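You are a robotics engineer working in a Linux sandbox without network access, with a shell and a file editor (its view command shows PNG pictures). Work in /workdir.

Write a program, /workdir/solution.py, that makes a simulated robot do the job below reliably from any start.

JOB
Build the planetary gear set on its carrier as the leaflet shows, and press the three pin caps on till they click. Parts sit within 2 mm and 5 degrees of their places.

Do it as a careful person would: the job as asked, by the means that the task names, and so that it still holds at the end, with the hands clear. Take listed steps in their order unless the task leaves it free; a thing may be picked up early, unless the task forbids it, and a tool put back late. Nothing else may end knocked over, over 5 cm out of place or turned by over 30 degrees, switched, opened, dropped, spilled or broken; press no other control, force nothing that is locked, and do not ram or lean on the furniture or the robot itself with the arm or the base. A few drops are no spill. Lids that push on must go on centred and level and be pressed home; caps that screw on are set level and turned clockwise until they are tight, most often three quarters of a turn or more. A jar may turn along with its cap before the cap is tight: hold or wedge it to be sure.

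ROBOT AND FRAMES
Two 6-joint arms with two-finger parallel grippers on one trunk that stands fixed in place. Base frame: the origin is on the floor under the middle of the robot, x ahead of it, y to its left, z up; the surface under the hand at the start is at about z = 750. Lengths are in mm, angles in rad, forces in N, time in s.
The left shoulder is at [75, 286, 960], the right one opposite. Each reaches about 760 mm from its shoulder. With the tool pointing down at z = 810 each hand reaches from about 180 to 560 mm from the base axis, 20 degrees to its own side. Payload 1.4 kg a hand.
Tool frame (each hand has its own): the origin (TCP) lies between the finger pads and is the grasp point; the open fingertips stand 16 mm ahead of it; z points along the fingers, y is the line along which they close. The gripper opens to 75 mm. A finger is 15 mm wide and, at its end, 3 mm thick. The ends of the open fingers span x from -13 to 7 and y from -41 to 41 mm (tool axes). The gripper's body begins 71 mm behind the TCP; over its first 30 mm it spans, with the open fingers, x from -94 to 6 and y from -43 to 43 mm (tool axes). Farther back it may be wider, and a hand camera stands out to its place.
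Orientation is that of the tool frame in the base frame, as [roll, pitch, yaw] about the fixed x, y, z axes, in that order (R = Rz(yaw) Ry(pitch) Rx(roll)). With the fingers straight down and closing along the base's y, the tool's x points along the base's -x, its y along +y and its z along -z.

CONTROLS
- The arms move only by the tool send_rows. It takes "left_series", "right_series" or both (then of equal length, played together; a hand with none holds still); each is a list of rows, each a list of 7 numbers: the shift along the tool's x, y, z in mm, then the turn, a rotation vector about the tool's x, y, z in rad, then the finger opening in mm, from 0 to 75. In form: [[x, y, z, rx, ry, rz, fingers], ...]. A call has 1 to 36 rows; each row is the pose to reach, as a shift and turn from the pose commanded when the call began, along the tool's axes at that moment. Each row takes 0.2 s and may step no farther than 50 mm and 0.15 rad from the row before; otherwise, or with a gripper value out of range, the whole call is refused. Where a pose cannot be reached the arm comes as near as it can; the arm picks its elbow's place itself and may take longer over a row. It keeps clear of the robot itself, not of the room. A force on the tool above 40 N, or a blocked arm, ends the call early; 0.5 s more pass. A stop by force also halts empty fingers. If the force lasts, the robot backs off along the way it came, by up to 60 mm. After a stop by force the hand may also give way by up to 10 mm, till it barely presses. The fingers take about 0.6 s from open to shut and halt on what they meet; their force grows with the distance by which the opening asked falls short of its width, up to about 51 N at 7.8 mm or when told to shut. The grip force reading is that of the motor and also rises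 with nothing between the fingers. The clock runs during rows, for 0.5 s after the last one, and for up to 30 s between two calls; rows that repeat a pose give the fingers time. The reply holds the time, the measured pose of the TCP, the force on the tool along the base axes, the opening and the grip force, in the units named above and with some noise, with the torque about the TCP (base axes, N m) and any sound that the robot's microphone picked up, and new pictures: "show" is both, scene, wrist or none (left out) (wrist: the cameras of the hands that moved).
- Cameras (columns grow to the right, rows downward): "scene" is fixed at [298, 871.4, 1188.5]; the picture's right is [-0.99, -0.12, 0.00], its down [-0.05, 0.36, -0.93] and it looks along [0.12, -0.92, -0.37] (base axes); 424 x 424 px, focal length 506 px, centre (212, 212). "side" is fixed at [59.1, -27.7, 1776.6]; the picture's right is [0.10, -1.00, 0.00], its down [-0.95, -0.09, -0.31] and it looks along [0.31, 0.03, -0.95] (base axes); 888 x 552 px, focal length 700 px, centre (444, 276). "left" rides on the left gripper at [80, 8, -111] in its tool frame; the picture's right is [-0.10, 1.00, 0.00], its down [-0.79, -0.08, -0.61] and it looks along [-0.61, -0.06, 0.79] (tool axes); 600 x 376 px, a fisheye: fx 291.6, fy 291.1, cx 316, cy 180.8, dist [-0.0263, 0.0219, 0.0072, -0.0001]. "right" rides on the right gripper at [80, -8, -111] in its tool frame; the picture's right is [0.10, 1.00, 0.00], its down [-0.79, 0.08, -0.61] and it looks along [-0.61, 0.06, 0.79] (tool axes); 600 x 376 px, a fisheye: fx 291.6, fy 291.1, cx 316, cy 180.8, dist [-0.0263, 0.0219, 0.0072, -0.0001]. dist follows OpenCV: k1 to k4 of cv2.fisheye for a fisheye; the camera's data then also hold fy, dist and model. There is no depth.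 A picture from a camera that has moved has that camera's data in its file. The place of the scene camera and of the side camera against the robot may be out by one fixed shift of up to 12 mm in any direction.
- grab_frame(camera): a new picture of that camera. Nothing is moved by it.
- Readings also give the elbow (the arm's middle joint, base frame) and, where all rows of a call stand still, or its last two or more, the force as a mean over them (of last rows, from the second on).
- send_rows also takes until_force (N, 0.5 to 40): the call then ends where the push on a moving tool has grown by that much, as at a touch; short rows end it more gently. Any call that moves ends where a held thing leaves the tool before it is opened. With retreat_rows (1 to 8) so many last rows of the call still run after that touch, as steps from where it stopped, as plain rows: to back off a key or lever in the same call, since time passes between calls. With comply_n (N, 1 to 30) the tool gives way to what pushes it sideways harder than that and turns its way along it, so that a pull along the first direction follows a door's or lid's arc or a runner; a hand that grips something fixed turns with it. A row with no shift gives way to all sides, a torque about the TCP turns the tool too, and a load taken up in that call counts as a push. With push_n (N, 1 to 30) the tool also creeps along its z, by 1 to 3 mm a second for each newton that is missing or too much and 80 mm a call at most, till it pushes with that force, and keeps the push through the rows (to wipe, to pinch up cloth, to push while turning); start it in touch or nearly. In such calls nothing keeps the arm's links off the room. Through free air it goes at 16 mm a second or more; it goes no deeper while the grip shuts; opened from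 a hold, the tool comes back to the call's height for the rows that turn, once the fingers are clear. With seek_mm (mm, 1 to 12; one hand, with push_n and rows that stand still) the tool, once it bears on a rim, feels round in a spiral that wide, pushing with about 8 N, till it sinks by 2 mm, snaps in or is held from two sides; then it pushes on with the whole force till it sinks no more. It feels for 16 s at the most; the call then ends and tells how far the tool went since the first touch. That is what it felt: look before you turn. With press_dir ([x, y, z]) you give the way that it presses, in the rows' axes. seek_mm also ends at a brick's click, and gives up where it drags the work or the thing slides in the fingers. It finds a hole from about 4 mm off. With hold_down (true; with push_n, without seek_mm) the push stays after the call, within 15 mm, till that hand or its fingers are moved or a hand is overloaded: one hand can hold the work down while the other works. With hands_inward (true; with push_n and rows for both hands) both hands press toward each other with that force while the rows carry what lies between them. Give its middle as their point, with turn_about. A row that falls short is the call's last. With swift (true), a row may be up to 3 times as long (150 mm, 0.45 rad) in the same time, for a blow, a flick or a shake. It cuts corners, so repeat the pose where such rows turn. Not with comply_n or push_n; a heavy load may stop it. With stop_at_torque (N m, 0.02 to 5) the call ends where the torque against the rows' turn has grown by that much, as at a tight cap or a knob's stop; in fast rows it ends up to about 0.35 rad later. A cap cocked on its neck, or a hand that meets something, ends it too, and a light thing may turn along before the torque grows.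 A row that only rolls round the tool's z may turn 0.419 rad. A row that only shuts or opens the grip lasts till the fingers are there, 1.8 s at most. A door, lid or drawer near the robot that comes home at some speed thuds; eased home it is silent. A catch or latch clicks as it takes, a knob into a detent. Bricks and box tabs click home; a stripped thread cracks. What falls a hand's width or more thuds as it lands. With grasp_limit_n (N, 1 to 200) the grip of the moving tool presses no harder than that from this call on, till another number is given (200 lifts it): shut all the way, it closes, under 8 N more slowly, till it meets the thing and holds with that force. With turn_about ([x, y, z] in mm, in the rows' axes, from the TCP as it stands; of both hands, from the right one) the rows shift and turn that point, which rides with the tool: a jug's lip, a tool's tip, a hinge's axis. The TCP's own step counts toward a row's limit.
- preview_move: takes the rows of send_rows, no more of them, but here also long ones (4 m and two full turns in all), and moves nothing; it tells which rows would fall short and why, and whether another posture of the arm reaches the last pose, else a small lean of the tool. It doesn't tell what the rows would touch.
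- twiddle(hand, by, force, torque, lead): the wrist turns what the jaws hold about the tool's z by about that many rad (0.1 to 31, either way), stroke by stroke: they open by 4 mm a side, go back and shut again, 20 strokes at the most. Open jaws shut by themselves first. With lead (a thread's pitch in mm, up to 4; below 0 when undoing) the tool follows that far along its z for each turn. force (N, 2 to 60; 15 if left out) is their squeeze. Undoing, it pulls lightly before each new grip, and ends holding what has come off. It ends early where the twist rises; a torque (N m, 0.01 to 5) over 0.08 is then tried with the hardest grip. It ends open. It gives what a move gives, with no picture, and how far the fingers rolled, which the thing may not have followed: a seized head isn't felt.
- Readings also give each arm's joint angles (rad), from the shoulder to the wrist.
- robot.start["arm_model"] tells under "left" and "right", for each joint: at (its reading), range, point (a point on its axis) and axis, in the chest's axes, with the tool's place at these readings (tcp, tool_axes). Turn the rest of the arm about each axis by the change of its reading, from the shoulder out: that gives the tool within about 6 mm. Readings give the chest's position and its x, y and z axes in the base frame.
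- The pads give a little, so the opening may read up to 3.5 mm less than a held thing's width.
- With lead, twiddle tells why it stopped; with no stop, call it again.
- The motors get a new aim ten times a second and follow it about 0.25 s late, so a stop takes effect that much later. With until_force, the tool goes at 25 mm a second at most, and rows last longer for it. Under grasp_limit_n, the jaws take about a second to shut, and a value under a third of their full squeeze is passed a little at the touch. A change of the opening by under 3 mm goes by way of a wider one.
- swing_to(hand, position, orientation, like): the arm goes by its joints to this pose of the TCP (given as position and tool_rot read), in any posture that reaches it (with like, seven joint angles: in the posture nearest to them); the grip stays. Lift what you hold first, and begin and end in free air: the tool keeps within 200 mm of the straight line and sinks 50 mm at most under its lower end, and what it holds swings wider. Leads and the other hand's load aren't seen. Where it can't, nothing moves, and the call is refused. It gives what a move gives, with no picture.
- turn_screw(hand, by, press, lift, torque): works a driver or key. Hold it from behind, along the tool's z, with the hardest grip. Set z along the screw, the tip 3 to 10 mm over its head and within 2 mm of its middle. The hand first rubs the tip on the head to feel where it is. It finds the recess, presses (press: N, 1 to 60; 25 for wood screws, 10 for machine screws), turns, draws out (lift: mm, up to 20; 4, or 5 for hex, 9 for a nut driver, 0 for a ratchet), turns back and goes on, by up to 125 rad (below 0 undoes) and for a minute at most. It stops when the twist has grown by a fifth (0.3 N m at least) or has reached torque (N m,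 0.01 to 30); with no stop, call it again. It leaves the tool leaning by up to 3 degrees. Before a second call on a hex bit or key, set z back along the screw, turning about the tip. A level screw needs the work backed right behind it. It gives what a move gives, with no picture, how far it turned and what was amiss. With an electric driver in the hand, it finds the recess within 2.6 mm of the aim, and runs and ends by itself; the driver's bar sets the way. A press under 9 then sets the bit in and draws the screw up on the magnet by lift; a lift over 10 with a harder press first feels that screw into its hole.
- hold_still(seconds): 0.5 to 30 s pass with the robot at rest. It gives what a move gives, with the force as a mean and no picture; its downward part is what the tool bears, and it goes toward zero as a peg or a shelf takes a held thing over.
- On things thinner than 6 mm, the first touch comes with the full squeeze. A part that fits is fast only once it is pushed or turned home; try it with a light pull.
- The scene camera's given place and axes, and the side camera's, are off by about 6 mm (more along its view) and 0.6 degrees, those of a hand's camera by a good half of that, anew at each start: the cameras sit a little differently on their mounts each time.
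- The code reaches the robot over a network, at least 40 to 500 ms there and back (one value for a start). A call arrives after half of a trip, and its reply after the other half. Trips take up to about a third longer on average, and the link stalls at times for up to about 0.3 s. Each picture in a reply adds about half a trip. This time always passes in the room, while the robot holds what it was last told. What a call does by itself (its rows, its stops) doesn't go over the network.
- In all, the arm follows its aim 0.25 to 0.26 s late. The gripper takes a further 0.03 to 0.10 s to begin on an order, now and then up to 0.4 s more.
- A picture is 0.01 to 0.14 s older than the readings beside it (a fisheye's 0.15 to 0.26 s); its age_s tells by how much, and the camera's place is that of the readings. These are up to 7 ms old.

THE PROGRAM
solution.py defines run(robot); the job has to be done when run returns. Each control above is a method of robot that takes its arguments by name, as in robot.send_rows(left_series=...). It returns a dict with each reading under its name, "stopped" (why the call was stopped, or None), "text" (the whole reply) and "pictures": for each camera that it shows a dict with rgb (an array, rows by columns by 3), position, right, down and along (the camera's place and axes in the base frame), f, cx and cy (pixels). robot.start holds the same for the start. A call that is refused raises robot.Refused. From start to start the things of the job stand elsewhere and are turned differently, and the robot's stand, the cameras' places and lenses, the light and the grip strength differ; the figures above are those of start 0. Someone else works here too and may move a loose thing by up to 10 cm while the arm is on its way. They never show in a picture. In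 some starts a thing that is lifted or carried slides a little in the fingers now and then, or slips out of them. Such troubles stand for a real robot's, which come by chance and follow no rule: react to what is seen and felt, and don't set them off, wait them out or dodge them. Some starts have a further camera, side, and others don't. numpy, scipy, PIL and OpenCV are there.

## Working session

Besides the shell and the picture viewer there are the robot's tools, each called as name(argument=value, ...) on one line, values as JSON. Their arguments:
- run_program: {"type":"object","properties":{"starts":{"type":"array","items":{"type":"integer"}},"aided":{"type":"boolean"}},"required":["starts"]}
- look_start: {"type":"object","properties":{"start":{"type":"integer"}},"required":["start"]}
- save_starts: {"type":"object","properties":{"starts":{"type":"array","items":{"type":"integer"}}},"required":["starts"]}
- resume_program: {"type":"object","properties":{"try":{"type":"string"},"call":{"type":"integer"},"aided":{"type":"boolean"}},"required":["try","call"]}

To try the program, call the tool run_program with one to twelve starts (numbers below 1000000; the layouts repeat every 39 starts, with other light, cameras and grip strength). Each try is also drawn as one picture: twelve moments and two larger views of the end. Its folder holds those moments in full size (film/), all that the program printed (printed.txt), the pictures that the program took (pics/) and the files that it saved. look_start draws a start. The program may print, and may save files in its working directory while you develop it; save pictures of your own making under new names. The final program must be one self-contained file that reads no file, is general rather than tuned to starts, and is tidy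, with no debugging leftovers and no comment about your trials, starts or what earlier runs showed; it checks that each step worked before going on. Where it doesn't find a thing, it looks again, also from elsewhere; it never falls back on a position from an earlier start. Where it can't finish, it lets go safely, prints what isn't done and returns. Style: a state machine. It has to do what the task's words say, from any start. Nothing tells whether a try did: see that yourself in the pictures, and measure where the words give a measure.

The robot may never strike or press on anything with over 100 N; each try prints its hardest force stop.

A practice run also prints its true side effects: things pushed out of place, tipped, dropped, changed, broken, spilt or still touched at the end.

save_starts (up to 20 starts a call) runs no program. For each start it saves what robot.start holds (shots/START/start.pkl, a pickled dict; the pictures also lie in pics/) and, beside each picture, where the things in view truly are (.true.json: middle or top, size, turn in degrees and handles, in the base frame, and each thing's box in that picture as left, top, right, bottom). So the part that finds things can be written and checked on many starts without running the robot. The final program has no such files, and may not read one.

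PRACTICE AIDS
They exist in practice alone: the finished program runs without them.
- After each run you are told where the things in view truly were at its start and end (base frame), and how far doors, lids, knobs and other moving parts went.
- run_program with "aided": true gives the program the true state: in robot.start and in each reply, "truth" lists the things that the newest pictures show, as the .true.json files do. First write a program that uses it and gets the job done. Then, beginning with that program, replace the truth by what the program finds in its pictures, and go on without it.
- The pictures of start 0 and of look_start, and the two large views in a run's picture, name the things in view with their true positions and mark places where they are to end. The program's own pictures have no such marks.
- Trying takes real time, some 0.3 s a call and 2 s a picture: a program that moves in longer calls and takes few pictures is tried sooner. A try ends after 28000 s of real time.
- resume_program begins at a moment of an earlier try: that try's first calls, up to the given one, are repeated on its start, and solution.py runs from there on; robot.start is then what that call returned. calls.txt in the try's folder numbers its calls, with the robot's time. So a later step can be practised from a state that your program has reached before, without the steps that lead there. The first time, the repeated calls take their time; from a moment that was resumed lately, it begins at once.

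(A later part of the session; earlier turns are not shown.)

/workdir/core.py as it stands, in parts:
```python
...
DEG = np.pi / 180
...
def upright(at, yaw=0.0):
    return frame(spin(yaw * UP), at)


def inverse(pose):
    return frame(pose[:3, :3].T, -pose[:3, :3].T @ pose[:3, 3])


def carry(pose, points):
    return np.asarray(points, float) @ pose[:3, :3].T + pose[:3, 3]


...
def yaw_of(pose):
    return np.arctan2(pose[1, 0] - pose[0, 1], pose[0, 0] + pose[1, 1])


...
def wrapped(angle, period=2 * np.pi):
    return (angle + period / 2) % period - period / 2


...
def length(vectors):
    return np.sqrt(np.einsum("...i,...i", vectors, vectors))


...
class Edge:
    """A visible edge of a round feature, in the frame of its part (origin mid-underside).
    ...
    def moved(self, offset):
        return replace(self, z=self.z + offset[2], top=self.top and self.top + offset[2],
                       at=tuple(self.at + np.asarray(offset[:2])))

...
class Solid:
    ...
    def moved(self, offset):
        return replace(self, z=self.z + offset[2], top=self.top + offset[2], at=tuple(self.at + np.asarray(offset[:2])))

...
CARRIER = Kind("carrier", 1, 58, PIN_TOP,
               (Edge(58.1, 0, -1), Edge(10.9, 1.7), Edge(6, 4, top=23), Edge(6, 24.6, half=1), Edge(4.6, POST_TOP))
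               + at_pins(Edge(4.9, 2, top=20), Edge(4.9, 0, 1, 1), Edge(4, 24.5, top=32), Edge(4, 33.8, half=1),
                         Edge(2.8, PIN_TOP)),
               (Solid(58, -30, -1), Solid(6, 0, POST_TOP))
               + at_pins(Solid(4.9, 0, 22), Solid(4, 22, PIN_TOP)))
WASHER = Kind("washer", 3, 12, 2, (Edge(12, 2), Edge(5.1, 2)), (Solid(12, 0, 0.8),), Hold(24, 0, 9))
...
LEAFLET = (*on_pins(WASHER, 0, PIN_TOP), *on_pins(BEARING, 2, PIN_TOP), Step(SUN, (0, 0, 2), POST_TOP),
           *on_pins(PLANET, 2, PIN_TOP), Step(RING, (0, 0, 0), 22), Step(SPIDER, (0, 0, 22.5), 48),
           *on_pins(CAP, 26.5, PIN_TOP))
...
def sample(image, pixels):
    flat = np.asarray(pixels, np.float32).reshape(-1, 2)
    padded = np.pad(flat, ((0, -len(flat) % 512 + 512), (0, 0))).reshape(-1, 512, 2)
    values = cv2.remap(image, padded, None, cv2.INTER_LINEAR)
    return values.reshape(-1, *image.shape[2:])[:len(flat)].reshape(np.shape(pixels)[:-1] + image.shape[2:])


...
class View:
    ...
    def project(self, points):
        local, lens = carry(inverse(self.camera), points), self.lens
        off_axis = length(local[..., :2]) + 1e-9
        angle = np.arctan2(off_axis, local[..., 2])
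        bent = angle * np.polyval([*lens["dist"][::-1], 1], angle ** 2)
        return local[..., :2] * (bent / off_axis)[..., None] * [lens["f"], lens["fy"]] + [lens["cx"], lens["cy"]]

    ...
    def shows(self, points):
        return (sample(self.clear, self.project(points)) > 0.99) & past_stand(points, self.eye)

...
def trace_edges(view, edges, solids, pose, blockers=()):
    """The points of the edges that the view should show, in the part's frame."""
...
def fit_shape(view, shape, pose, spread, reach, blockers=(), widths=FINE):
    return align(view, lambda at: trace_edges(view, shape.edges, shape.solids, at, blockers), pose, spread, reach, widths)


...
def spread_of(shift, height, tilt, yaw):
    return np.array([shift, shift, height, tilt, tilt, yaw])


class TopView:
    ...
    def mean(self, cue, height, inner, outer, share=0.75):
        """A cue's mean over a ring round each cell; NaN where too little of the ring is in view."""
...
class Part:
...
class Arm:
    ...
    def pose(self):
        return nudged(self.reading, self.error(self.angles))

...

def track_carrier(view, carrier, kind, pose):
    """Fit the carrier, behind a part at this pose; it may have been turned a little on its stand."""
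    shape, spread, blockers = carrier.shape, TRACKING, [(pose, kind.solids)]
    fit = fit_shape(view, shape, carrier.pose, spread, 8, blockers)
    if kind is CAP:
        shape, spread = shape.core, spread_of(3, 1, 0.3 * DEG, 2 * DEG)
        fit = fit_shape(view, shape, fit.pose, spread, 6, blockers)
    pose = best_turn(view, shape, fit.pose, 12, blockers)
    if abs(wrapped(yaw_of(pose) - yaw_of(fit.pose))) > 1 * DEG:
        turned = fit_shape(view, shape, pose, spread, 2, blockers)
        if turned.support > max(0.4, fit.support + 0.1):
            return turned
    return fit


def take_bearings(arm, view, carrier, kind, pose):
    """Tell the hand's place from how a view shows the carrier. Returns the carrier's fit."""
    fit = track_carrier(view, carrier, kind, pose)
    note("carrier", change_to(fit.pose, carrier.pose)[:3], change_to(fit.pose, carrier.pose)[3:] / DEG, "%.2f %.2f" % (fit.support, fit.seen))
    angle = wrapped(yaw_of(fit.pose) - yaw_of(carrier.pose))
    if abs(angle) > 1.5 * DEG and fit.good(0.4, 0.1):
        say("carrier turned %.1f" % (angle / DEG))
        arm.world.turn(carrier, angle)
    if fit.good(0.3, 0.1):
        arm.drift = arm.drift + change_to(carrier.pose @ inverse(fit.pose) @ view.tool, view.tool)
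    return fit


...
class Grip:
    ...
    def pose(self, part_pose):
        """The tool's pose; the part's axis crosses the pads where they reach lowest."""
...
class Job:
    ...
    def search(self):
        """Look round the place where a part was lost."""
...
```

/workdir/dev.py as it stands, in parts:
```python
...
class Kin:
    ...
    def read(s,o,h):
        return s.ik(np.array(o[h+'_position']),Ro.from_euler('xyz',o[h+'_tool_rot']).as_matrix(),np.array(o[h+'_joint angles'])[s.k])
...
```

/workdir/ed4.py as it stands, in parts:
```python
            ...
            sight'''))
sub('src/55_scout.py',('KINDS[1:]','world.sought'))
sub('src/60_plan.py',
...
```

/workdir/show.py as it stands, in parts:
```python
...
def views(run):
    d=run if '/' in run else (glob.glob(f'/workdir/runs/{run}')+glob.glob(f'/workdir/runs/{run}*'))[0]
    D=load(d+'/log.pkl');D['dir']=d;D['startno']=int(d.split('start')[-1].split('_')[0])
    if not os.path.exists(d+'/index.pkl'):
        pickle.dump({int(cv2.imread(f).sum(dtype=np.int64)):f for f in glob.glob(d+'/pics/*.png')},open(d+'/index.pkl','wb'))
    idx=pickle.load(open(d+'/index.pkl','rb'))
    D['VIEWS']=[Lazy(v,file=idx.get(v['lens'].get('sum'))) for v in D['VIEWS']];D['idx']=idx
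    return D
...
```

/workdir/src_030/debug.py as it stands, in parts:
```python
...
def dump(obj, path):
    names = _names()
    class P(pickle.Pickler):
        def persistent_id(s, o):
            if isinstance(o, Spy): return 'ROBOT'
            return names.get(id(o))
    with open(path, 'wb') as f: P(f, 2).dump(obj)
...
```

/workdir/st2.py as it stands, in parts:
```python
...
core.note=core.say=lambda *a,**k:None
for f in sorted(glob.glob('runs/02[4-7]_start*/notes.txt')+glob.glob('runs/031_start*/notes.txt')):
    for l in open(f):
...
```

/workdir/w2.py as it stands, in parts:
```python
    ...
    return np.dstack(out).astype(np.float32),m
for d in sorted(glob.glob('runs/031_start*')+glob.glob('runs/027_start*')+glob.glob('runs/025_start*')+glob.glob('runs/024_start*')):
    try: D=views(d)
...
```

```bash
cd /workdir; for r in 024_start242:95 027_start320:73 027_start320:96 031_start347:74 024_start242:73 024_start261:73 024_start262:77 024_start266:110; do d=${r%:*}; n=${r#*:}; echo "== $r"; awk -v n=$n '$1>=n' runs/$d/notes.txt | awk '/STEP/{f=1} f{print} f&&/SETBACK/{exit}' | cut -c1-150 | tail -9; done
```

```text
== 024_start242:95
101 descend [ 1.4  -0.48  8.19] [-0.29 -0.07  0.02] lead [-1.4   0.48 -6.3 ] lag 6.3 [-1.5  0.2  2.2]
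102 descend [ 0.4  -0.68  7.79] [-0.22  0.02 -0.09] lead [ -7.57   8.29 -12.71] lag 12.9 [-1.7  0.9  2.3]
103 descend [-0.3  -1.28  7.59] [-0.33 -0.04 -0.23] lead [ -8.26  10.38 -15.33] lag 15.6 [-1.7  1.8  3.2]
103 table touched at 1.59
104 gripped 21.4 [-0.62 -1.4   1.76] held [ 7.61  0.   17.47]
105 gauge [ 1.3   0.04 -0.72] [ 0.07 -0.23 -0.04] 0.87 0.79
107 STATE place
108     {} heard: thud | stopped in row 8 (left hand): the held thing left the tool; the commanded pose is now the measured one
108 SETBACK stopped in row 8 (left hand): the held thing left the tool; the commanded pose is now the measured one
== 027_start320:73
79 descend [ 0.65 -0.23  8.73] [-0.14 -0.05 -0.08] lead [-0.65  0.23 -5.6 ] lag 5.6 [-0.4  0.8  2. ]
80 descend [ 0.15 -0.33  8.53] [-0.17 -0.17 -0.28] lead [ -7.53   6.69 -12.26] lag 12.4 [ 1.6 -2.1  3.1]
81 descend [0.35 0.07 8.23] [ 0.04  0.1  -0.16] lead [ -9.73   7.98 -15.37] lag 15.6 [ 0.6 -0.4  3.9]
82 gripped 22.2 [ 0.02 -0.17  1.75] held [ 7.5   0.   18.28]
83 gauge [ 0.16 -0.38 -0.15] [ 0.06 -0.67 -0.02] 0.81 0.79
85 STATE place
85 low 0.32 [832, 831, 831, 844, 850, 850, 849, 849, 849, 849, 848] high 870
86     {} stopped in row 11 (left hand): the held thing left the tool; the commanded pose is now the measured one
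86 SETBACK stopped in row 11 (left hand): the held thing left the tool; the commanded pose is now the measured one
== 027_start320:96
101 descend [ 0.11 -1.23  8.46] [ 0.02 -0.16 -0.11] lead [-0.03  0.37  0.  ] lag 0.0 [ 0.1 -0.2  1. ]
102 descend [ 1.01 -1.13  7.76] [-0.37 -0.51 -0.17] lead [-1.01  1.13 -6.3 ] lag 6.3 [-2.6  2.1  3.1]
103 descend [ 0.81 -1.33  8.16] [-0.16 -0.39  0.  ] lead [ -8.03   9.03 -13.5 ] lag 13.7 [ 3.8 -2.8  3. ]
104 gripped 21.8 [ 0.27 -0.87  1.59] held [ 8.73  0.   17.56]
105 gauge [-0.67 -0.26  0.32] [ 0.08 -0.79 -0.05] 0.87 0.79
107 STATE place
107 low 0.40 [832, 832, 832, 832, 832, 832, 836, 850, 850, 850, 849, 849, 848, 848, 847, 847] high 870
108     {} stopped in row 23 (left hand): the held thing left the tool; the commanded pose is now the measured one
108 SETBACK stopped in row 23 (left hand): the held thing left the tool; the commanded pose is now the measured one
== 031_start347:74
79 descend [ 0.58 -1.11  9.58] [ 0.08 -0.11 -0.17] lead [-0.17  0.33  0.  ] lag 0.0 [-0.5  1.3  0.2]
80 descend [-0.32 -0.41  6.68] [ 0.08 -0.11 -0.17] lead [ 0.32  0.41 -4.1 ] lag 4.1 [-3.1 -2.   5.1]
81 descend [-0.72 -0.41  6.38] [-0.36  0.22  0.07] lead [-8.98 -5.85 -7.92] lag 8.1 [-1.   0.5  6.6]
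82 gripped 22.3 [-0.18 -1.37  0.49] held [ 5.59  0.   17.23]
83 gauge [ 0.36 -0.44 -0.17] [-0.13  0.07  0.07] 0.82 0.72
85 STATE place
85 low 0.42 [828, 828, 828, 839, 847, 847, 847, 847, 847, 847, 847] high 881
86     {} stopped in row 8 (right hand): the held thing left the tool; the commanded pose is now the measured one
86 SETBACK stopped in row 8 (right hand): the held thing left the tool; the commanded pose is now the measured one
== 024_start242:73
76 descend [-0.31 -0.74 21.57] [-0.04 -0.46 -0.09] lead [0.09 0.22 0.  ] lag 0.0 [-2.   0.5  0.2]
77 descend [-0.71 -0.24 13.57] [ 0.12 -0.08 -0.04] lead [0.21 0.07 0.  ] lag 0.0 [-7.   4.4  0.8]
78 descend [ 1.09 -0.04 11.37] [-0.22 -0.11  0.05] lead [-0.33  0.01 -1.37] lag 1.4 [ 4.4 -3.5 -1.6]
79 descend [ 0.39 -0.34  8.57] [-0.18 -0.07 -0.07] lead [-0.39  0.34 -5.57] lag 5.6 [ 0.7 -0.4  2.9]
80 descend [-0.01  0.36  7.97] [-0.13  0.25  0.08] lead [ -7.37   5.95 -11.84] lag 12.0 [-1.4  1.2  2.7]
81 descend [-0.01 -0.14  8.17] [ 0.02  0.36 -0.01] lead [ -9.34   8.15 -15.87] lag 16.1 [ 2.3 -1.8  3.5]
81 table touched at 2.17
82 gripped 0.0 [-0.14 -0.66  1.92] held [ 7.28  0.   18.29]
84 SETBACK the fingers did not close on the washer
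== 024_start261:73
75 pregrasp washer [ 2.04 -0.82  0.24] 0.82 1.00
76 descend [-1.82  0.85 19.69] [ 0.07  0.02 -0.  ] lead [ 0.55 -0.26  0.  ] lag 0.0 [-0.7  0.1  0.4]
77 descend [ 0.58 -1.35 15.99] [-0.23 -0.24 -0.06] lead [-0.58  1.35 -3.3 ] lag 3.3 [-0.7 -0.3  0.4]
78 descend [ 1.38 -1.35  9.19] [-0.29 -0.17  0.  ] lead [-0.41  0.4   0.  ] lag 0.0 [-1.2  0.5  0.4]
79 descend [ 0.98 -2.15  7.99] [-0.38 -0.24 -0.23] lead [-0.98  2.15 -5.8 ] lag 5.8 [-1.2  2.6  4.4]
80 descend [ 1.08 -1.25  7.89] [-0.38 -0.24 -0.11] lead [ -8.67  10.56 -11.59] lag 11.9 [-0.5  0.3  3.3]
80 table touched at 1.89
81 gripped 0.0 [ 0.03 -2.22  1.8 ] held [ 8.78  0.   17.21]
83 SETBACK the fingers did not close on the washer
== 024_start262:77
79 pregrasp washer [ 1.33 -0.53  0.32] 0.81 1.00
80 descend [-0.6   0.34 21.12] [0.3  0.2  0.17] lead [ 0.18 -0.1   0.  ] lag 0.0 [-2.1  1.6 -0.5]
81 descend [-0.4   0.54 14.82] [-0.01 -0.29  0.2 ] lead [ 0.12 -0.16  0.  ] lag 0.0 [-4.4  3.2  1. ]
82 descend [-0.5  -1.76  8.82] [-0.25  0.05 -0.43] lead [0.15 0.53 0.  ] lag 0.0 [-2.4  1.1  0. ]
83 descend [ 1.4  -1.96  8.42] [-0.54 -0.17 -0.2 ] lead [-1.4   1.96 -6.6 ] lag 6.6 [-0.2  0.7  2.6]
84 descend [ 0.6  -1.96  8.12] [-0.62 -0.18 -0.23] lead [ -8.89   8.93 -13.05] lag 13.3 [ 0.6 -0.3  1.6]
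84 table touched at 2.12
85 gripped 0.0 [ 0.48 -1.4   2.06] held [ 8.97  0.   17.33]
87 SETBACK the fingers did not close on the washer
== 024_start266:110
112 pregrasp washer [ 2.12 -0.34  0.41] 0.75 1.00
113 descend [ 0.2  -0.82 21.68] [ 0.05 -0.39  0.31] lead [-0.06  0.24  0.  ] lag 0.0 [-0.8  0.4  0.3]
114 descend [ 1.4  -0.22 13.48] [ 0.13 -0.1  -0.03] lead [-0.42  0.06  0.  ] lag 0.0 [-2.2  1.8 -0.8]
115 descend [0.8  0.08 9.58] [ 0.1  -0.15 -0.15] lead [-0.24 -0.03  0.  ] lag 0.0 [-1.1  0.8  1.1]
116 descend [ 0.6  -0.92  9.18] [-0.11 -0.28 -0.15] lead [-0.6   0.92 -6.6 ] lag 6.6 [-0.6  0.4  1.6]
117 descend [1.   0.08 8.98] [-0.35 -0.19 -0.23] lead [ -9.03   6.28 -13.23] lag 13.4 [1.1 0.3 2.9]
117 table touched at 2.98
118 gripped 0.0 [ 0.75 -0.38  2.91] held [ 8.46  0.   18.59]
120 SETBACK the fingers did not close on the washer
```

```bash
cd /workdir; cat > st3.py <<'E'
import glob,re,collections,sys
import numpy as np
R=collections.defaultdict(list)
kind=sys.argv[1]
for f in sorted(glob.glob('runs/0[123][0-9]_start*/notes.txt')):
    if f[5:8]<'016': continue
    cur=None
    for l in open(f):
        m=re.search(r'STEP \d+ (\w+).*(left|right) lean (-?\d+)',l)
        if m: cur=dict(lean=int(m[3]),hand=m[2][0],out='ok',run=f[5:-10]) if m[1]==kind else None
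        if not cur: continue
        m=re.search(r'gripped ([\d.]+) \[(.*)\] held \[(.*)\]',l)
        if m:
            x,y,z=map(float,m[3].split());a=np.radians(cur['lean']);w=1 if a>=0 else -1
            cur.update(open=float(m[1]),s=w*(-(x-7*w)*np.cos(a)+(z-18.4)*np.sin(a)),h=(x-7*w)*np.sin(a)+(z-18.4)*np.cos(a));R[cur['lean']].append(cur)
        if 'SETBACK' in l:
            t=l.split('SETBACK')[1];cur['out']='NOCLOSE' if 'not close' in t else 'LEFT' if 'left the tool' in t or 'slipped' in t else 'other';cur=None
        if 'STATE choose' in l: cur=None
for k in sorted(R):
    print('lean',k,len(R[k]),'mean s %.1f sd %.1f h %.1f'%(np.mean([c['s'] for c in R[k]]),np.std([c['s'] for c in R[k]]),np.mean([c['h'] for c in R[k]])))
    L=sorted(R[k],key=lambda c:c['s'])
    print('  ',' '.join('%.1f%s/%.1f%s'%(c['s'],c['hand'],c['open'],'' if c['out']=='ok' else ':'+c['out']) for i,c in enumerate(L) if len(L)<40 or i<8 or i>len(L)-6 or c['out']!='ok'))
E
python3 st3.py washer
```

```text
lean -20 3 mean s 0.3 sd 0.2 h 2.0
   0.1r/22.2 0.2r/22.4 0.6r/22.4
lean 0 133 mean s 6.7 sd 0.9 h -0.4
   3.4l/22.4 4.2l/22.5 4.7r/22.4 5.0l/22.5 5.1l/22.4:other 5.3r/22.5:other 5.3l/22.4 5.4l/22.5 5.5l/22.4:other 6.0l/22.5:other 6.9r/22.4:other 7.3l/22.5:other 7.4r/22.8:other 7.5r/22.4:LEFT 7.9r/22.4:other 8.2l/22.3 8.3l/22.4 8.3l/22.8 8.3r/22.6 8.5l/22.4
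lean 10 62 mean s 3.4 sd 0.8 h -0.1
   1.7l/0.0:NOCLOSE 1.8l/22.4 1.9l/22.4 2.0r/22.4 2.1l/22.7 2.2l/22.8 2.4r/22.4 2.5r/22.4 2.7r/22.4:LEFT 3.1r/22.5:LEFT 4.0l/22.4:LEFT 4.4r/22.3:LEFT 4.7l/22.4 4.7l/22.4 4.9l/22.4 4.9l/22.3 5.1l/22.5
lean 20 63 mean s 1.0 sd 0.7 h -0.4
   -1.1l/22.2 -0.9l/0.0:NOCLOSE -0.2r/22.4 -0.2l/22.2 -0.1l/22.2 -0.0l/22.4 0.0r/22.4:other 0.1l/0.0:NOCLOSE 1.5r/22.4:other 2.0r/22.3 2.0l/22.4:other 2.0l/22.3 2.0l/22.2 2.7r/22.4
lean 30 25 mean s -0.5 sd 0.9 h -0.7
   -2.2l/0.0:NOCLOSE -2.1l/0.0:NOCLOSE -1.9l/21.8:LEFT -1.8l/22.0 -1.5r/22.2 -1.4l/0.0:NOCLOSE -1.3l/22.3 -1.2r/22.4 -1.2l/0.0:NOCLOSE -1.0l/21.4:LEFT -0.5l/22.3 -0.5l/22.2:LEFT -0.3l/0.0:NOCLOSE -0.2r/22.3:other -0.1r/22.4 0.0l/22.3 0.1r/22.3 0.2r/22.3 0.2l/22.3 0.2r/22.3 0.3r/22.4 0.3r/22.3 0.6r/22.3:LEFT 0.8l/22.1:LEFT 1.0l/22.3
```

```bash
cd /workdir; for k in cap bearing planet; do echo $k; python3 st3.py $k | cut -c1-400; done; awk '/STEP 5/{f=1} f{print} f&&/SETBACK/{exit}' runs/031_start345/notes.txt | cut -c1-150 | tail -12
```

```text
cap
lean -30 2 mean s 1.0 sd 0.2 h 1.6
   0.8l/14.8 1.2r/14.9
lean -10 1 mean s 10.5 sd 0.0 h 1.1
   10.5r/14.7
lean 0 36 mean s 7.0 sd 0.9 h 0.6
   5.0r/14.8 5.2r/14.9 5.5l/14.9 6.2r/14.8 6.2l/14.8 6.3l/14.8 6.3r/14.7 6.3l/14.7 6.4l/14.7 6.4l/14.7 6.4l/14.7 6.5r/14.7 6.7l/14.8 6.7l/14.9 6.8l/14.8 6.8l/14.7:LEFT 6.9r/14.8 6.9l/14.8 7.0r/14.7 7.2r/14.7 7.2r/14.8 7.2l/14.7 7.3l/14.7 7.3r/14.8 7.4l/15.0 7.4l/14.7 7.5l/14.8 7.6l/14.7 7.6r/14.8 7.6l/14.7 7.7r/14.6 8.0l/14.9 8.0l/14.9 8.7l/15.0 9.1l/14.8 9.5l/15.1
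lean 10 97 mean s 6.4 sd 0.9 h 0.5
   3.1r/14.8 3.9r/14.8 4.6l/15.0 4.8l/14.8 5.0r/14.7 5.3l/14.8 5.3l/14.7 5.3r/0.0:NOCLOSE 6.9l/14.7:other 7.4l/15.0:other 7.9r/14.8 8.0l/14.8 8.0l/15.0 8.1l/14.9 8.2l/14.7
lean 20 44 mean s 2.7 sd 1.6 h 0.4
   -0.2r/14.6 0.0l/14.8 1.1r/14.8 1.3r/14.7 1.4r/15.0 1.4r/14.8 1.6r/14.8 1.8l/14.8 2.9l/0.0:NOCLOSE 3.9l/14.9:LEFT 4.2r/14.9 4.2l/15.0 4.6l/14.6 7.7r/15.0 9.1r/14.9
lean 30 37 mean s 0.8 sd 2.2 h 0.4
   -2.7l/14.6 -2.3r/14.7 -2.0l/14.6 -1.3l/14.7 -1.1l/14.8 -0.8r/14.9 -0.6r/14.7:other -0.4l/14.7 -0.4l/14.6 -0.4r/14.8 0.0r/14.8 0.1l/14.7 0.1r/14.7:other 0.2r/14.7:other 0.2r/14.7 0.2r/14.7 0.4l/14.8 0.6r/14.8 0.6l/14.8 0.7r/14.6 0.7l/15.0 0.8r/14.6 0.8r/14.7:other 0.8r/14.7:other 1.0r/14.7 1.0r/14.7:other 1.0r/14.8 1.4r/14.7 1.5r/14.6 1.6r/14.9 1.6r/14.7:other 1.9l/14.6 2.0r/14.8 2.3l/14.8 3.5r/
lean 40 7 mean s -0.9 sd 1.2 h 0.9
   -3.0r/14.7 -2.5r/14.6 -0.8r/14.8 -0.6r/14.8 -0.2r/14.7 0.1r/14.7 0.5r/14.6
lean 50 9 mean s -1.3 sd 2.1 h 1.0
   -3.3r/14.7 -3.2r/14.6 -2.5r/14.8 -2.5r/14.8 -2.2r/14.8 -0.8r/14.8 -0.7r/14.6 -0.3r/14.6 3.9r/0.0:NOCLOSE
lean 52 4 mean s -2.9 sd 1.1 h 1.4
   -4.0r/14.7 -3.7r/14.8 -2.8r/14.6 -1.1r/14.7
bearing
lean -20 2 mean s 2.2 sd 0.2 h 4.4
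   2.0r/14.4 2.4r/14.6
lean -10 1 mean s 6.0 sd 0.0 h 5.1
   6.0l/14.2
lean 0 90 mean s 7.2 sd 1.0 h 3.9
   5.1l/14.7 5.2l/14.4 5.2l/14.3 5.5l/14.6 5.6l/14.5 5.7r/14.3 5.7l/14.5 5.7r/14.3 7.2r/14.3:other 7.7r/14.5:LEFT 9.1r/14.6 9.1r/14.4 9.2l/14.4 9.6l/14.8 9.7l/14.7
lean 10 34 mean s 7.1 sd 1.1 h 3.7
   5.2r/14.4 5.2l/14.3 5.9l/14.3 5.9r/14.4 5.9r/14.6 6.2l/14.6 6.2l/14.6 6.3l/14.3 6.4r/14.6 6.4l/14.6 6.5l/14.6 6.7l/14.4 6.7l/14.5 6.7l/14.7 6.7l/14.4 6.7r/14.6 6.8l/14.6 6.8l/14.5 7.0l/14.6 7.0l/14.6 7.2r/14.6 7.2r/14.3 7.2l/14.5 7.4l/14.6 7.5r/14.6 7.6l/14.5 7.7l/14.6 7.9r/14.6 7.9l/14.4 8.1l/14.7 8.3r/14.7 8.4l/14.5 8.9l/14.6 11.5l/14.7
lean 20 68 mean s 3.0 sd 1.7 h 3.7
   -5.2r/14.4 0.6r/14.4 1.2r/14.6 1.3l/14.3 1.3l/14.4 1.4l/14.4 1.5l/0.0:NOCLOSE 1.6l/14.4 4.6r/14.5 5.5l/14.5 6.5l/14.8 7.1l/14.6 8.3l/14.7
lean 30 24 mean s 0.9 sd 1.6 h 3.7
   -1.6r/14.4 -0.5l/14.4 -0.5r/14.7 -0.5r/14.4 -0.3r/14.5 -0.2r/14.4 -0.1r/14.6 -0.0l/14.4 0.0r/14.3 0.1r/14.4 0.3r/14.6 0.6r/14.7 0.6l/14.3 0.7l/14.6 1.0r/14.3 1.0l/14.4 1.1r/14.6 1.4r/14.6 1.7r/14.5 2.1l/14.8 2.4r/14.3 2.8r/14.6 4.2r/14.4 6.0l/14.7
lean 40 10 mean s -0.8 sd 0.9 h 3.0
   -2.9l/14.1 -1.5l/14.5 -1.4r/14.6 -0.8r/14.4 -0.6r/14.6 -0.6r/14.6:other -0.5r/14.4 -0.3l/14.6 0.3r/14.7 0.4r/14.6
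planet
lean -20 2 mean s 2.9 sd 0.9 h 4.5
   2.0r/32.1 3.8r/32.0
lean -10 4 mean s 6.1 sd 0.2 h 4.2
   5.9r/32.3 6.0r/32.2 6.3l/32.1:LEFT 6.4r/32.4
lean 0 89 mean s 7.1 sd 1.0 h 3.8
   4.2l/32.5 5.0l/32.3 5.1l/32.2 5.2l/32.3 5.4l/32.3 5.5r/32.2 5.5l/32.3 5.8r/32.4 6.7r/32.3:LEFT 8.8r/32.5 8.9r/32.4 9.0l/32.4 9.4r/32.4 9.7l/32.1
lean 10 50 mean s 6.7 sd 1.0 h 3.6
   4.7r/32.2 5.1r/32.2:other 5.2r/32.2 5.5l/32.4 5.6r/32.4 5.7r/32.2 5.7l/32.2 5.7r/32.2:other 6.2l/32.3:LEFT 6.6l/0.0:NOCLOSE 6.9r/32.5:LEFT 7.5l/32.3:other 7.9r/32.5:LEFT 8.1r/32.3 8.2l/32.3 8.2l/32.3 8.3r/32.5 9.1l/32.6
lean 20 59 mean s 3.5 sd 1.7 h 3.4
   0.7l/32.1 1.1l/32.4 1.4r/32.2 1.5l/32.2 1.6l/32.2 1.9l/32.3 2.0r/32.2 2.1r/32.3 2.4r/32.2:other 2.4r/32.2:other 3.2r/32.2:other 4.6l/32.3:other 5.2l/32.3:other 5.5l/32.3:other 6.9l/32.2 7.4l/32.3 11.6r/32.5
lean 30 35 mean s 1.4 sd 2.7 h 3.7
   -1.8l/32.0 -1.3r/32.4 -0.8r/32.2 -0.8l/32.2 -0.7r/32.2 -0.6r/32.4:LEFT -0.2r/32.3 -0.1r/32.2 -0.0r/32.2 0.0l/32.3 0.2l/32.2 0.3r/32.2 0.3l/32.2 0.3r/32.2 0.5r/32.2 0.5r/32.1 0.6l/32.1 0.7l/32.2:other 0.8l/32.3 0.8r/32.1 0.8l/32.1 1.0r/32.3 1.0l/32.2 1.1r/32.3 1.2l/32.3 1.2l/32.4 2.0l/32.1 2.2l/32.3 2.2r/32.4 2.3r/32.3:other 2.6l/32.5 2.8r/32.3 7.6l/32.5 10.4r/28.4 10.5r/32.2
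lean 40 10 mean s -0.9 sd 0.9 h 4.4
   -2.1r/32.2 -1.9r/32.2 -1.7l/32.2 -1.5r/32.2 -1.2r/32.2 -0.9l/32.3:other -0.4r/32.0 -0.4r/32.5:other 0.1r/32.3 1.0l/32.1
lean 50 1 mean s -0.1 sd 0.0 h 6.1
   -0.1l/32.3
248 * STEP 5 bearing [573.99  78.73 750.  ] left lean 20 pick 340 put 350 cost 3.7 
250 pregrasp bearing [2.13 1.93 0.13] 0.55 1.00
251 descend [-0.76 -2.46 22.31] [-0.27 -0.03 -0.09] lead [0.23 0.74 0.  ] lag 0.0 [ 4.  -2.1 -0.3]
252 descend [ 0.44 -0.26 14.01] [-0.04  0.14 -0.02] lead [-0.13  0.08  0.  ] lag 0.0 [ 0.4 -0.6  0. ]
253 descend [-0.96  0.34  5.31] [ 0.15  0.37 -0.1 ] lead [ 0.29 -0.1   0.  ] lag 0.0 [-2.5  1.9  0.8]
254 descend [ 2.24 -1.16  4.81] [-0.07 -0.28 -0.1 ] lead [-2.24  1.16 -4.81] lag 4.8 [-3.9  2.   0.5]
255 descend [ 1.54  0.64 -0.99] [ 0.02 -0.01 -0.04] lead [-0.46 -0.19  0.  ] lag 0.0 [ 3.7 -1.9 -0.6]
256 gripped 0.0 [ 1.64  0.13 -1.5 ] held [ 6.86  0.   22.45]
258 SETBACK the fingers did not close on the bearing
```

```bash
cd /workdir; cat > seat1.py <<'E'
from show import *
import collections
R=collections.defaultdict(list)
for d in sorted(glob.glob('runs/031_start*')+glob.glob('runs/027_start*')):
    D=views(d);done=[]
    for v in D['VIEWS']:
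        if v['tag'].startswith('after '):
            shape,base=v['items'][0][:2];kind,pose=v['items'][1][:2];w=v['view']
            local=carry(inverse(base),pose[:3,3])
            steps=[s for s in LEAFLET if s.kind.name==kind.name]
            k=int(np.argmin([length(np.array(s.seat)-local) for s in steps]))
            i=LEAFLET.index(steps[k])
            cues=w.cues()
            for j in range(i,min(15,i+4)):
                s=LEAFLET[j]
                if j>i and s.kind is not LEAFLET[i+1].kind and s.kind is not LEAFLET[i].kind: continue
                seat=base@upright(s.seat);solids=shape.solids+(tuple(x.moved(LEAFLET[i].seat) for x in kind.solids) if j>i else ())
                if not w.shows(seat[None,:3,3])[0]: continue
                fit=fit_shape(w,s.kind,seat,spread_of(0.3,1.5,0.5*DEG,1*DEG),2,[(base,solids)])
                pts,*_,seen=trace_edges(w,[Edge(10.3,2*(s.kind is WASHER))],(),seat,[(base,tuple(x for x in solids if x.top>3))])
                o=np.mean(sample(cues[...,2],w.project(carry(seat,pts)))>.5) if len(pts) else -1
                R[s.kind.name,j==i].append((fit.support,fit.seen,fit.pose[2,3]-seat[2,3],seen,o,d[5:],v['n']))
pickle.dump(dict(R),open('/tmp/seat1.pkl','wb'))
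for k in sorted(R):
    a=np.array([r[:5] for r in R[k]]);print(k,len(a))
    for q in (0,5,50,95,100): print('   ',q,np.percentile(a,q,axis=0))
E
OMP_NUM_THREADS=1 timeout 550 python3 seat1.py
```

```text
('bearing', False) 126
    0 [ 0.04  0.51 -0.36  0.29  0.78]
    5 [0.07 0.7  0.25 0.41 1.  ]
    50 [0.17 0.85 2.06 0.78 1.  ]
    95 [0.27 0.89 2.54 0.78 1.  ]
    100 [0.38 1.   3.03 0.93 1.  ]
('bearing', True) 69
    0 [ 0.09  0.71 -2.64  0.37  0.12]
    5 [ 0.19  0.84 -2.09  0.78  0.51]
    50 [ 0.46  0.85 -0.9   0.78  0.91]
    95 [ 0.58  0.87 -0.13  0.78  0.97]
    100 [0.79 0.87 1.78 0.78 0.97]
('cap', False) 120
    0 [ 0.    0.55 -2.95  0.46  0.  ]
    5 [ 0.03  0.58 -2.39  0.56  0.  ]
    50 [ 0.11  1.   -0.42  0.83  0.  ]
    95 [0.29 1.   2.13 1.   0.  ]
    100 [0.41 1.   3.21 1.   0.  ]
('cap', True) 60
    0 [ 0.3   0.34 -1.4   0.   -1.  ]
    5 [ 0.45  0.45 -0.99  0.   -1.  ]
    50 [ 0.68  1.   -0.31  0.83  0.  ]
    95 [0.87 1.   0.2  0.88 0.  ]
    100 [0.95 1.   0.54 1.   0.  ]
('planet', False) 107
    0 [ 0.    0.09 -2.75  0.   -1.  ]
    5 [ 0.04  0.67 -2.5   0.24  0.97]
    50 [ 0.19  0.78 -0.05  0.46  1.  ]
    95 [0.32 0.87 3.04 0.63 1.  ]
    100 [0.44 1.   4.18 0.63 1.  ]
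('planet', True) 60
    0 [ 0.    0.   -2.06  0.   -1.  ]
    5 [ 0.    0.   -1.75  0.   -1.  ]
    50 [0.46 0.75 0.   0.32 0.  ]
    95 [0.73 0.78 2.46 0.63 0.  ]
    100 [0.9  0.78 3.25 0.63 0.  ]
('ring', False) 20
    0 [ 0.    0.59 -1.33  0.   -1.  ]
    5 [ 0.    0.65 -0.63  0.   -1.  ]
    50 [ 0.02  0.76  0.    0.   -1.  ]
    95 [ 0.07  0.88  0.29  0.   -1.  ]
    100 [ 0.07  0.92  0.37  0.   -1.  ]
('ring', True) 20
    0 [ 0.51  0.86 -1.93  0.   -1.  ]
    5 [ 0.51  0.86 -1.72  0.   -1.  ]
    50 [ 0.71  0.88 -1.03  0.   -1.  ]
    95 [ 0.81  0.9   0.4   0.   -1.  ]
    100 [ 0.81  0.9   0.4   0.   -1.  ]
('spider', False) 15
    0 [ 0.16  0.57 -2.15  0.34  0.  ]
    5 [ 0.17  0.57 -1.97  0.38  0.  ]
    50 [ 0.21  0.61 -1.68  0.49  0.  ]
    95 [ 0.27  0.66 -1.11  0.54  0.  ]
    100 [ 0.27  0.66 -0.75  0.54  0.  ]
('spider', True) 20
    0 [ 0.3   0.7  -0.78  0.49  0.  ]
    5 [ 0.33  0.71 -0.77  0.53  0.  ]
    50 [ 0.49  0.77 -0.02  0.54  0.  ]
    95 [0.57 0.79 0.49 0.54 0.  ]
    100 [0.57 0.92 0.63 0.54 0.  ]
('sun', False) 25
    0 [ 0.02  0.85 -0.83  0.44  0.  ]
    5 [ 0.03  0.88 -0.76  0.57  0.  ]
    50 [ 0.12  1.   -0.04  0.73  0.  ]
    95 [0.21 1.   1.45 0.73 0.  ]
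    100 [0.21 1.   1.61 0.73 0.  ]
('sun', True) 20
    0 [ 0.46  1.   -0.25  0.41  0.  ]
    5 [ 0.52  1.   -0.24  0.46  0.  ]
    50 [0.61 1.   0.4  0.73 0.  ]
    95 [0.79 1.   0.84 0.73 0.04]
    100 [0.81 1.   0.9  0.73 0.1 ]
('washer', False) 65
    0 [ 0.06  0.37 -1.26  0.37  0.  ]
    5 [ 0.09  0.44 -1.18  0.4   0.  ]
    50 [ 0.17  0.79 -0.71  0.78  0.  ]
    95 [0.24 0.82 0.39 0.78 0.  ]
    100 [0.26 0.84 0.88 0.88 0.  ]
('washer', True) 70
    0 [ 0.46  0.54 -1.32  0.51  0.41]
    5 [ 0.5   0.76 -1.01  0.78  1.  ]
    50 [ 0.64  0.78 -0.4   0.78  1.  ]
    95 [0.77 0.79 0.22 0.78 1.  ]
    100 [0.84 0.79 0.65 0.78 1.  ]
```

```bash
cd /workdir; cat > turn1.py <<'E'
from show import *
import core
src=open('src/55_scout.py').read()
a=src.index('def track_carrier');b=src.index('def take_bearings')
exec(src[a:b].replace('track_carrier','wide').replace('fit.pose, 12,','fit.pose, 36,'))
n=0
for d in sys.argv[1:]:
    D=views(d)
    for v in D['VIEWS']:
        if v['tag'].startswith('after '): (shape,base),(kind,pose)=v['items'][0][:2],v['items'][1][:2]
        elif v['tag'].startswith('held ') and len(v['items'])>1 and v['n']%2: (kind,pose),(shape,base)=v['items'][0][:2],v['items'][1][:2]
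        else: continue
        w=v['view'];c=Part(CARRIER,base);c.shape=shape;n+=1
        f=wide(w,c,kind,pose);t=wrapped(yaw_of(f.pose)-yaw_of(base))/DEG
        if abs(t)>2.5: print(d[5:],v['n'],v['tag'],'%.1f %.2f'%(t,f.support),'%.2f'%track_carrier(w,c,kind,pose).support,flush=True)
print(n)
E
OMP_NUM_THREADS=1 timeout 500 python3 turn1.py runs/031_start34[1-7]
```

```text
031_start347 327 after bearing -17.8 0.62 0.43
031_start347 329 after bearing -17.2 0.58 0.40
031_start347 331 after bearing -17.9 0.60 0.43
031_start347 333 after bearing -17.9 0.60 0.39
193
```

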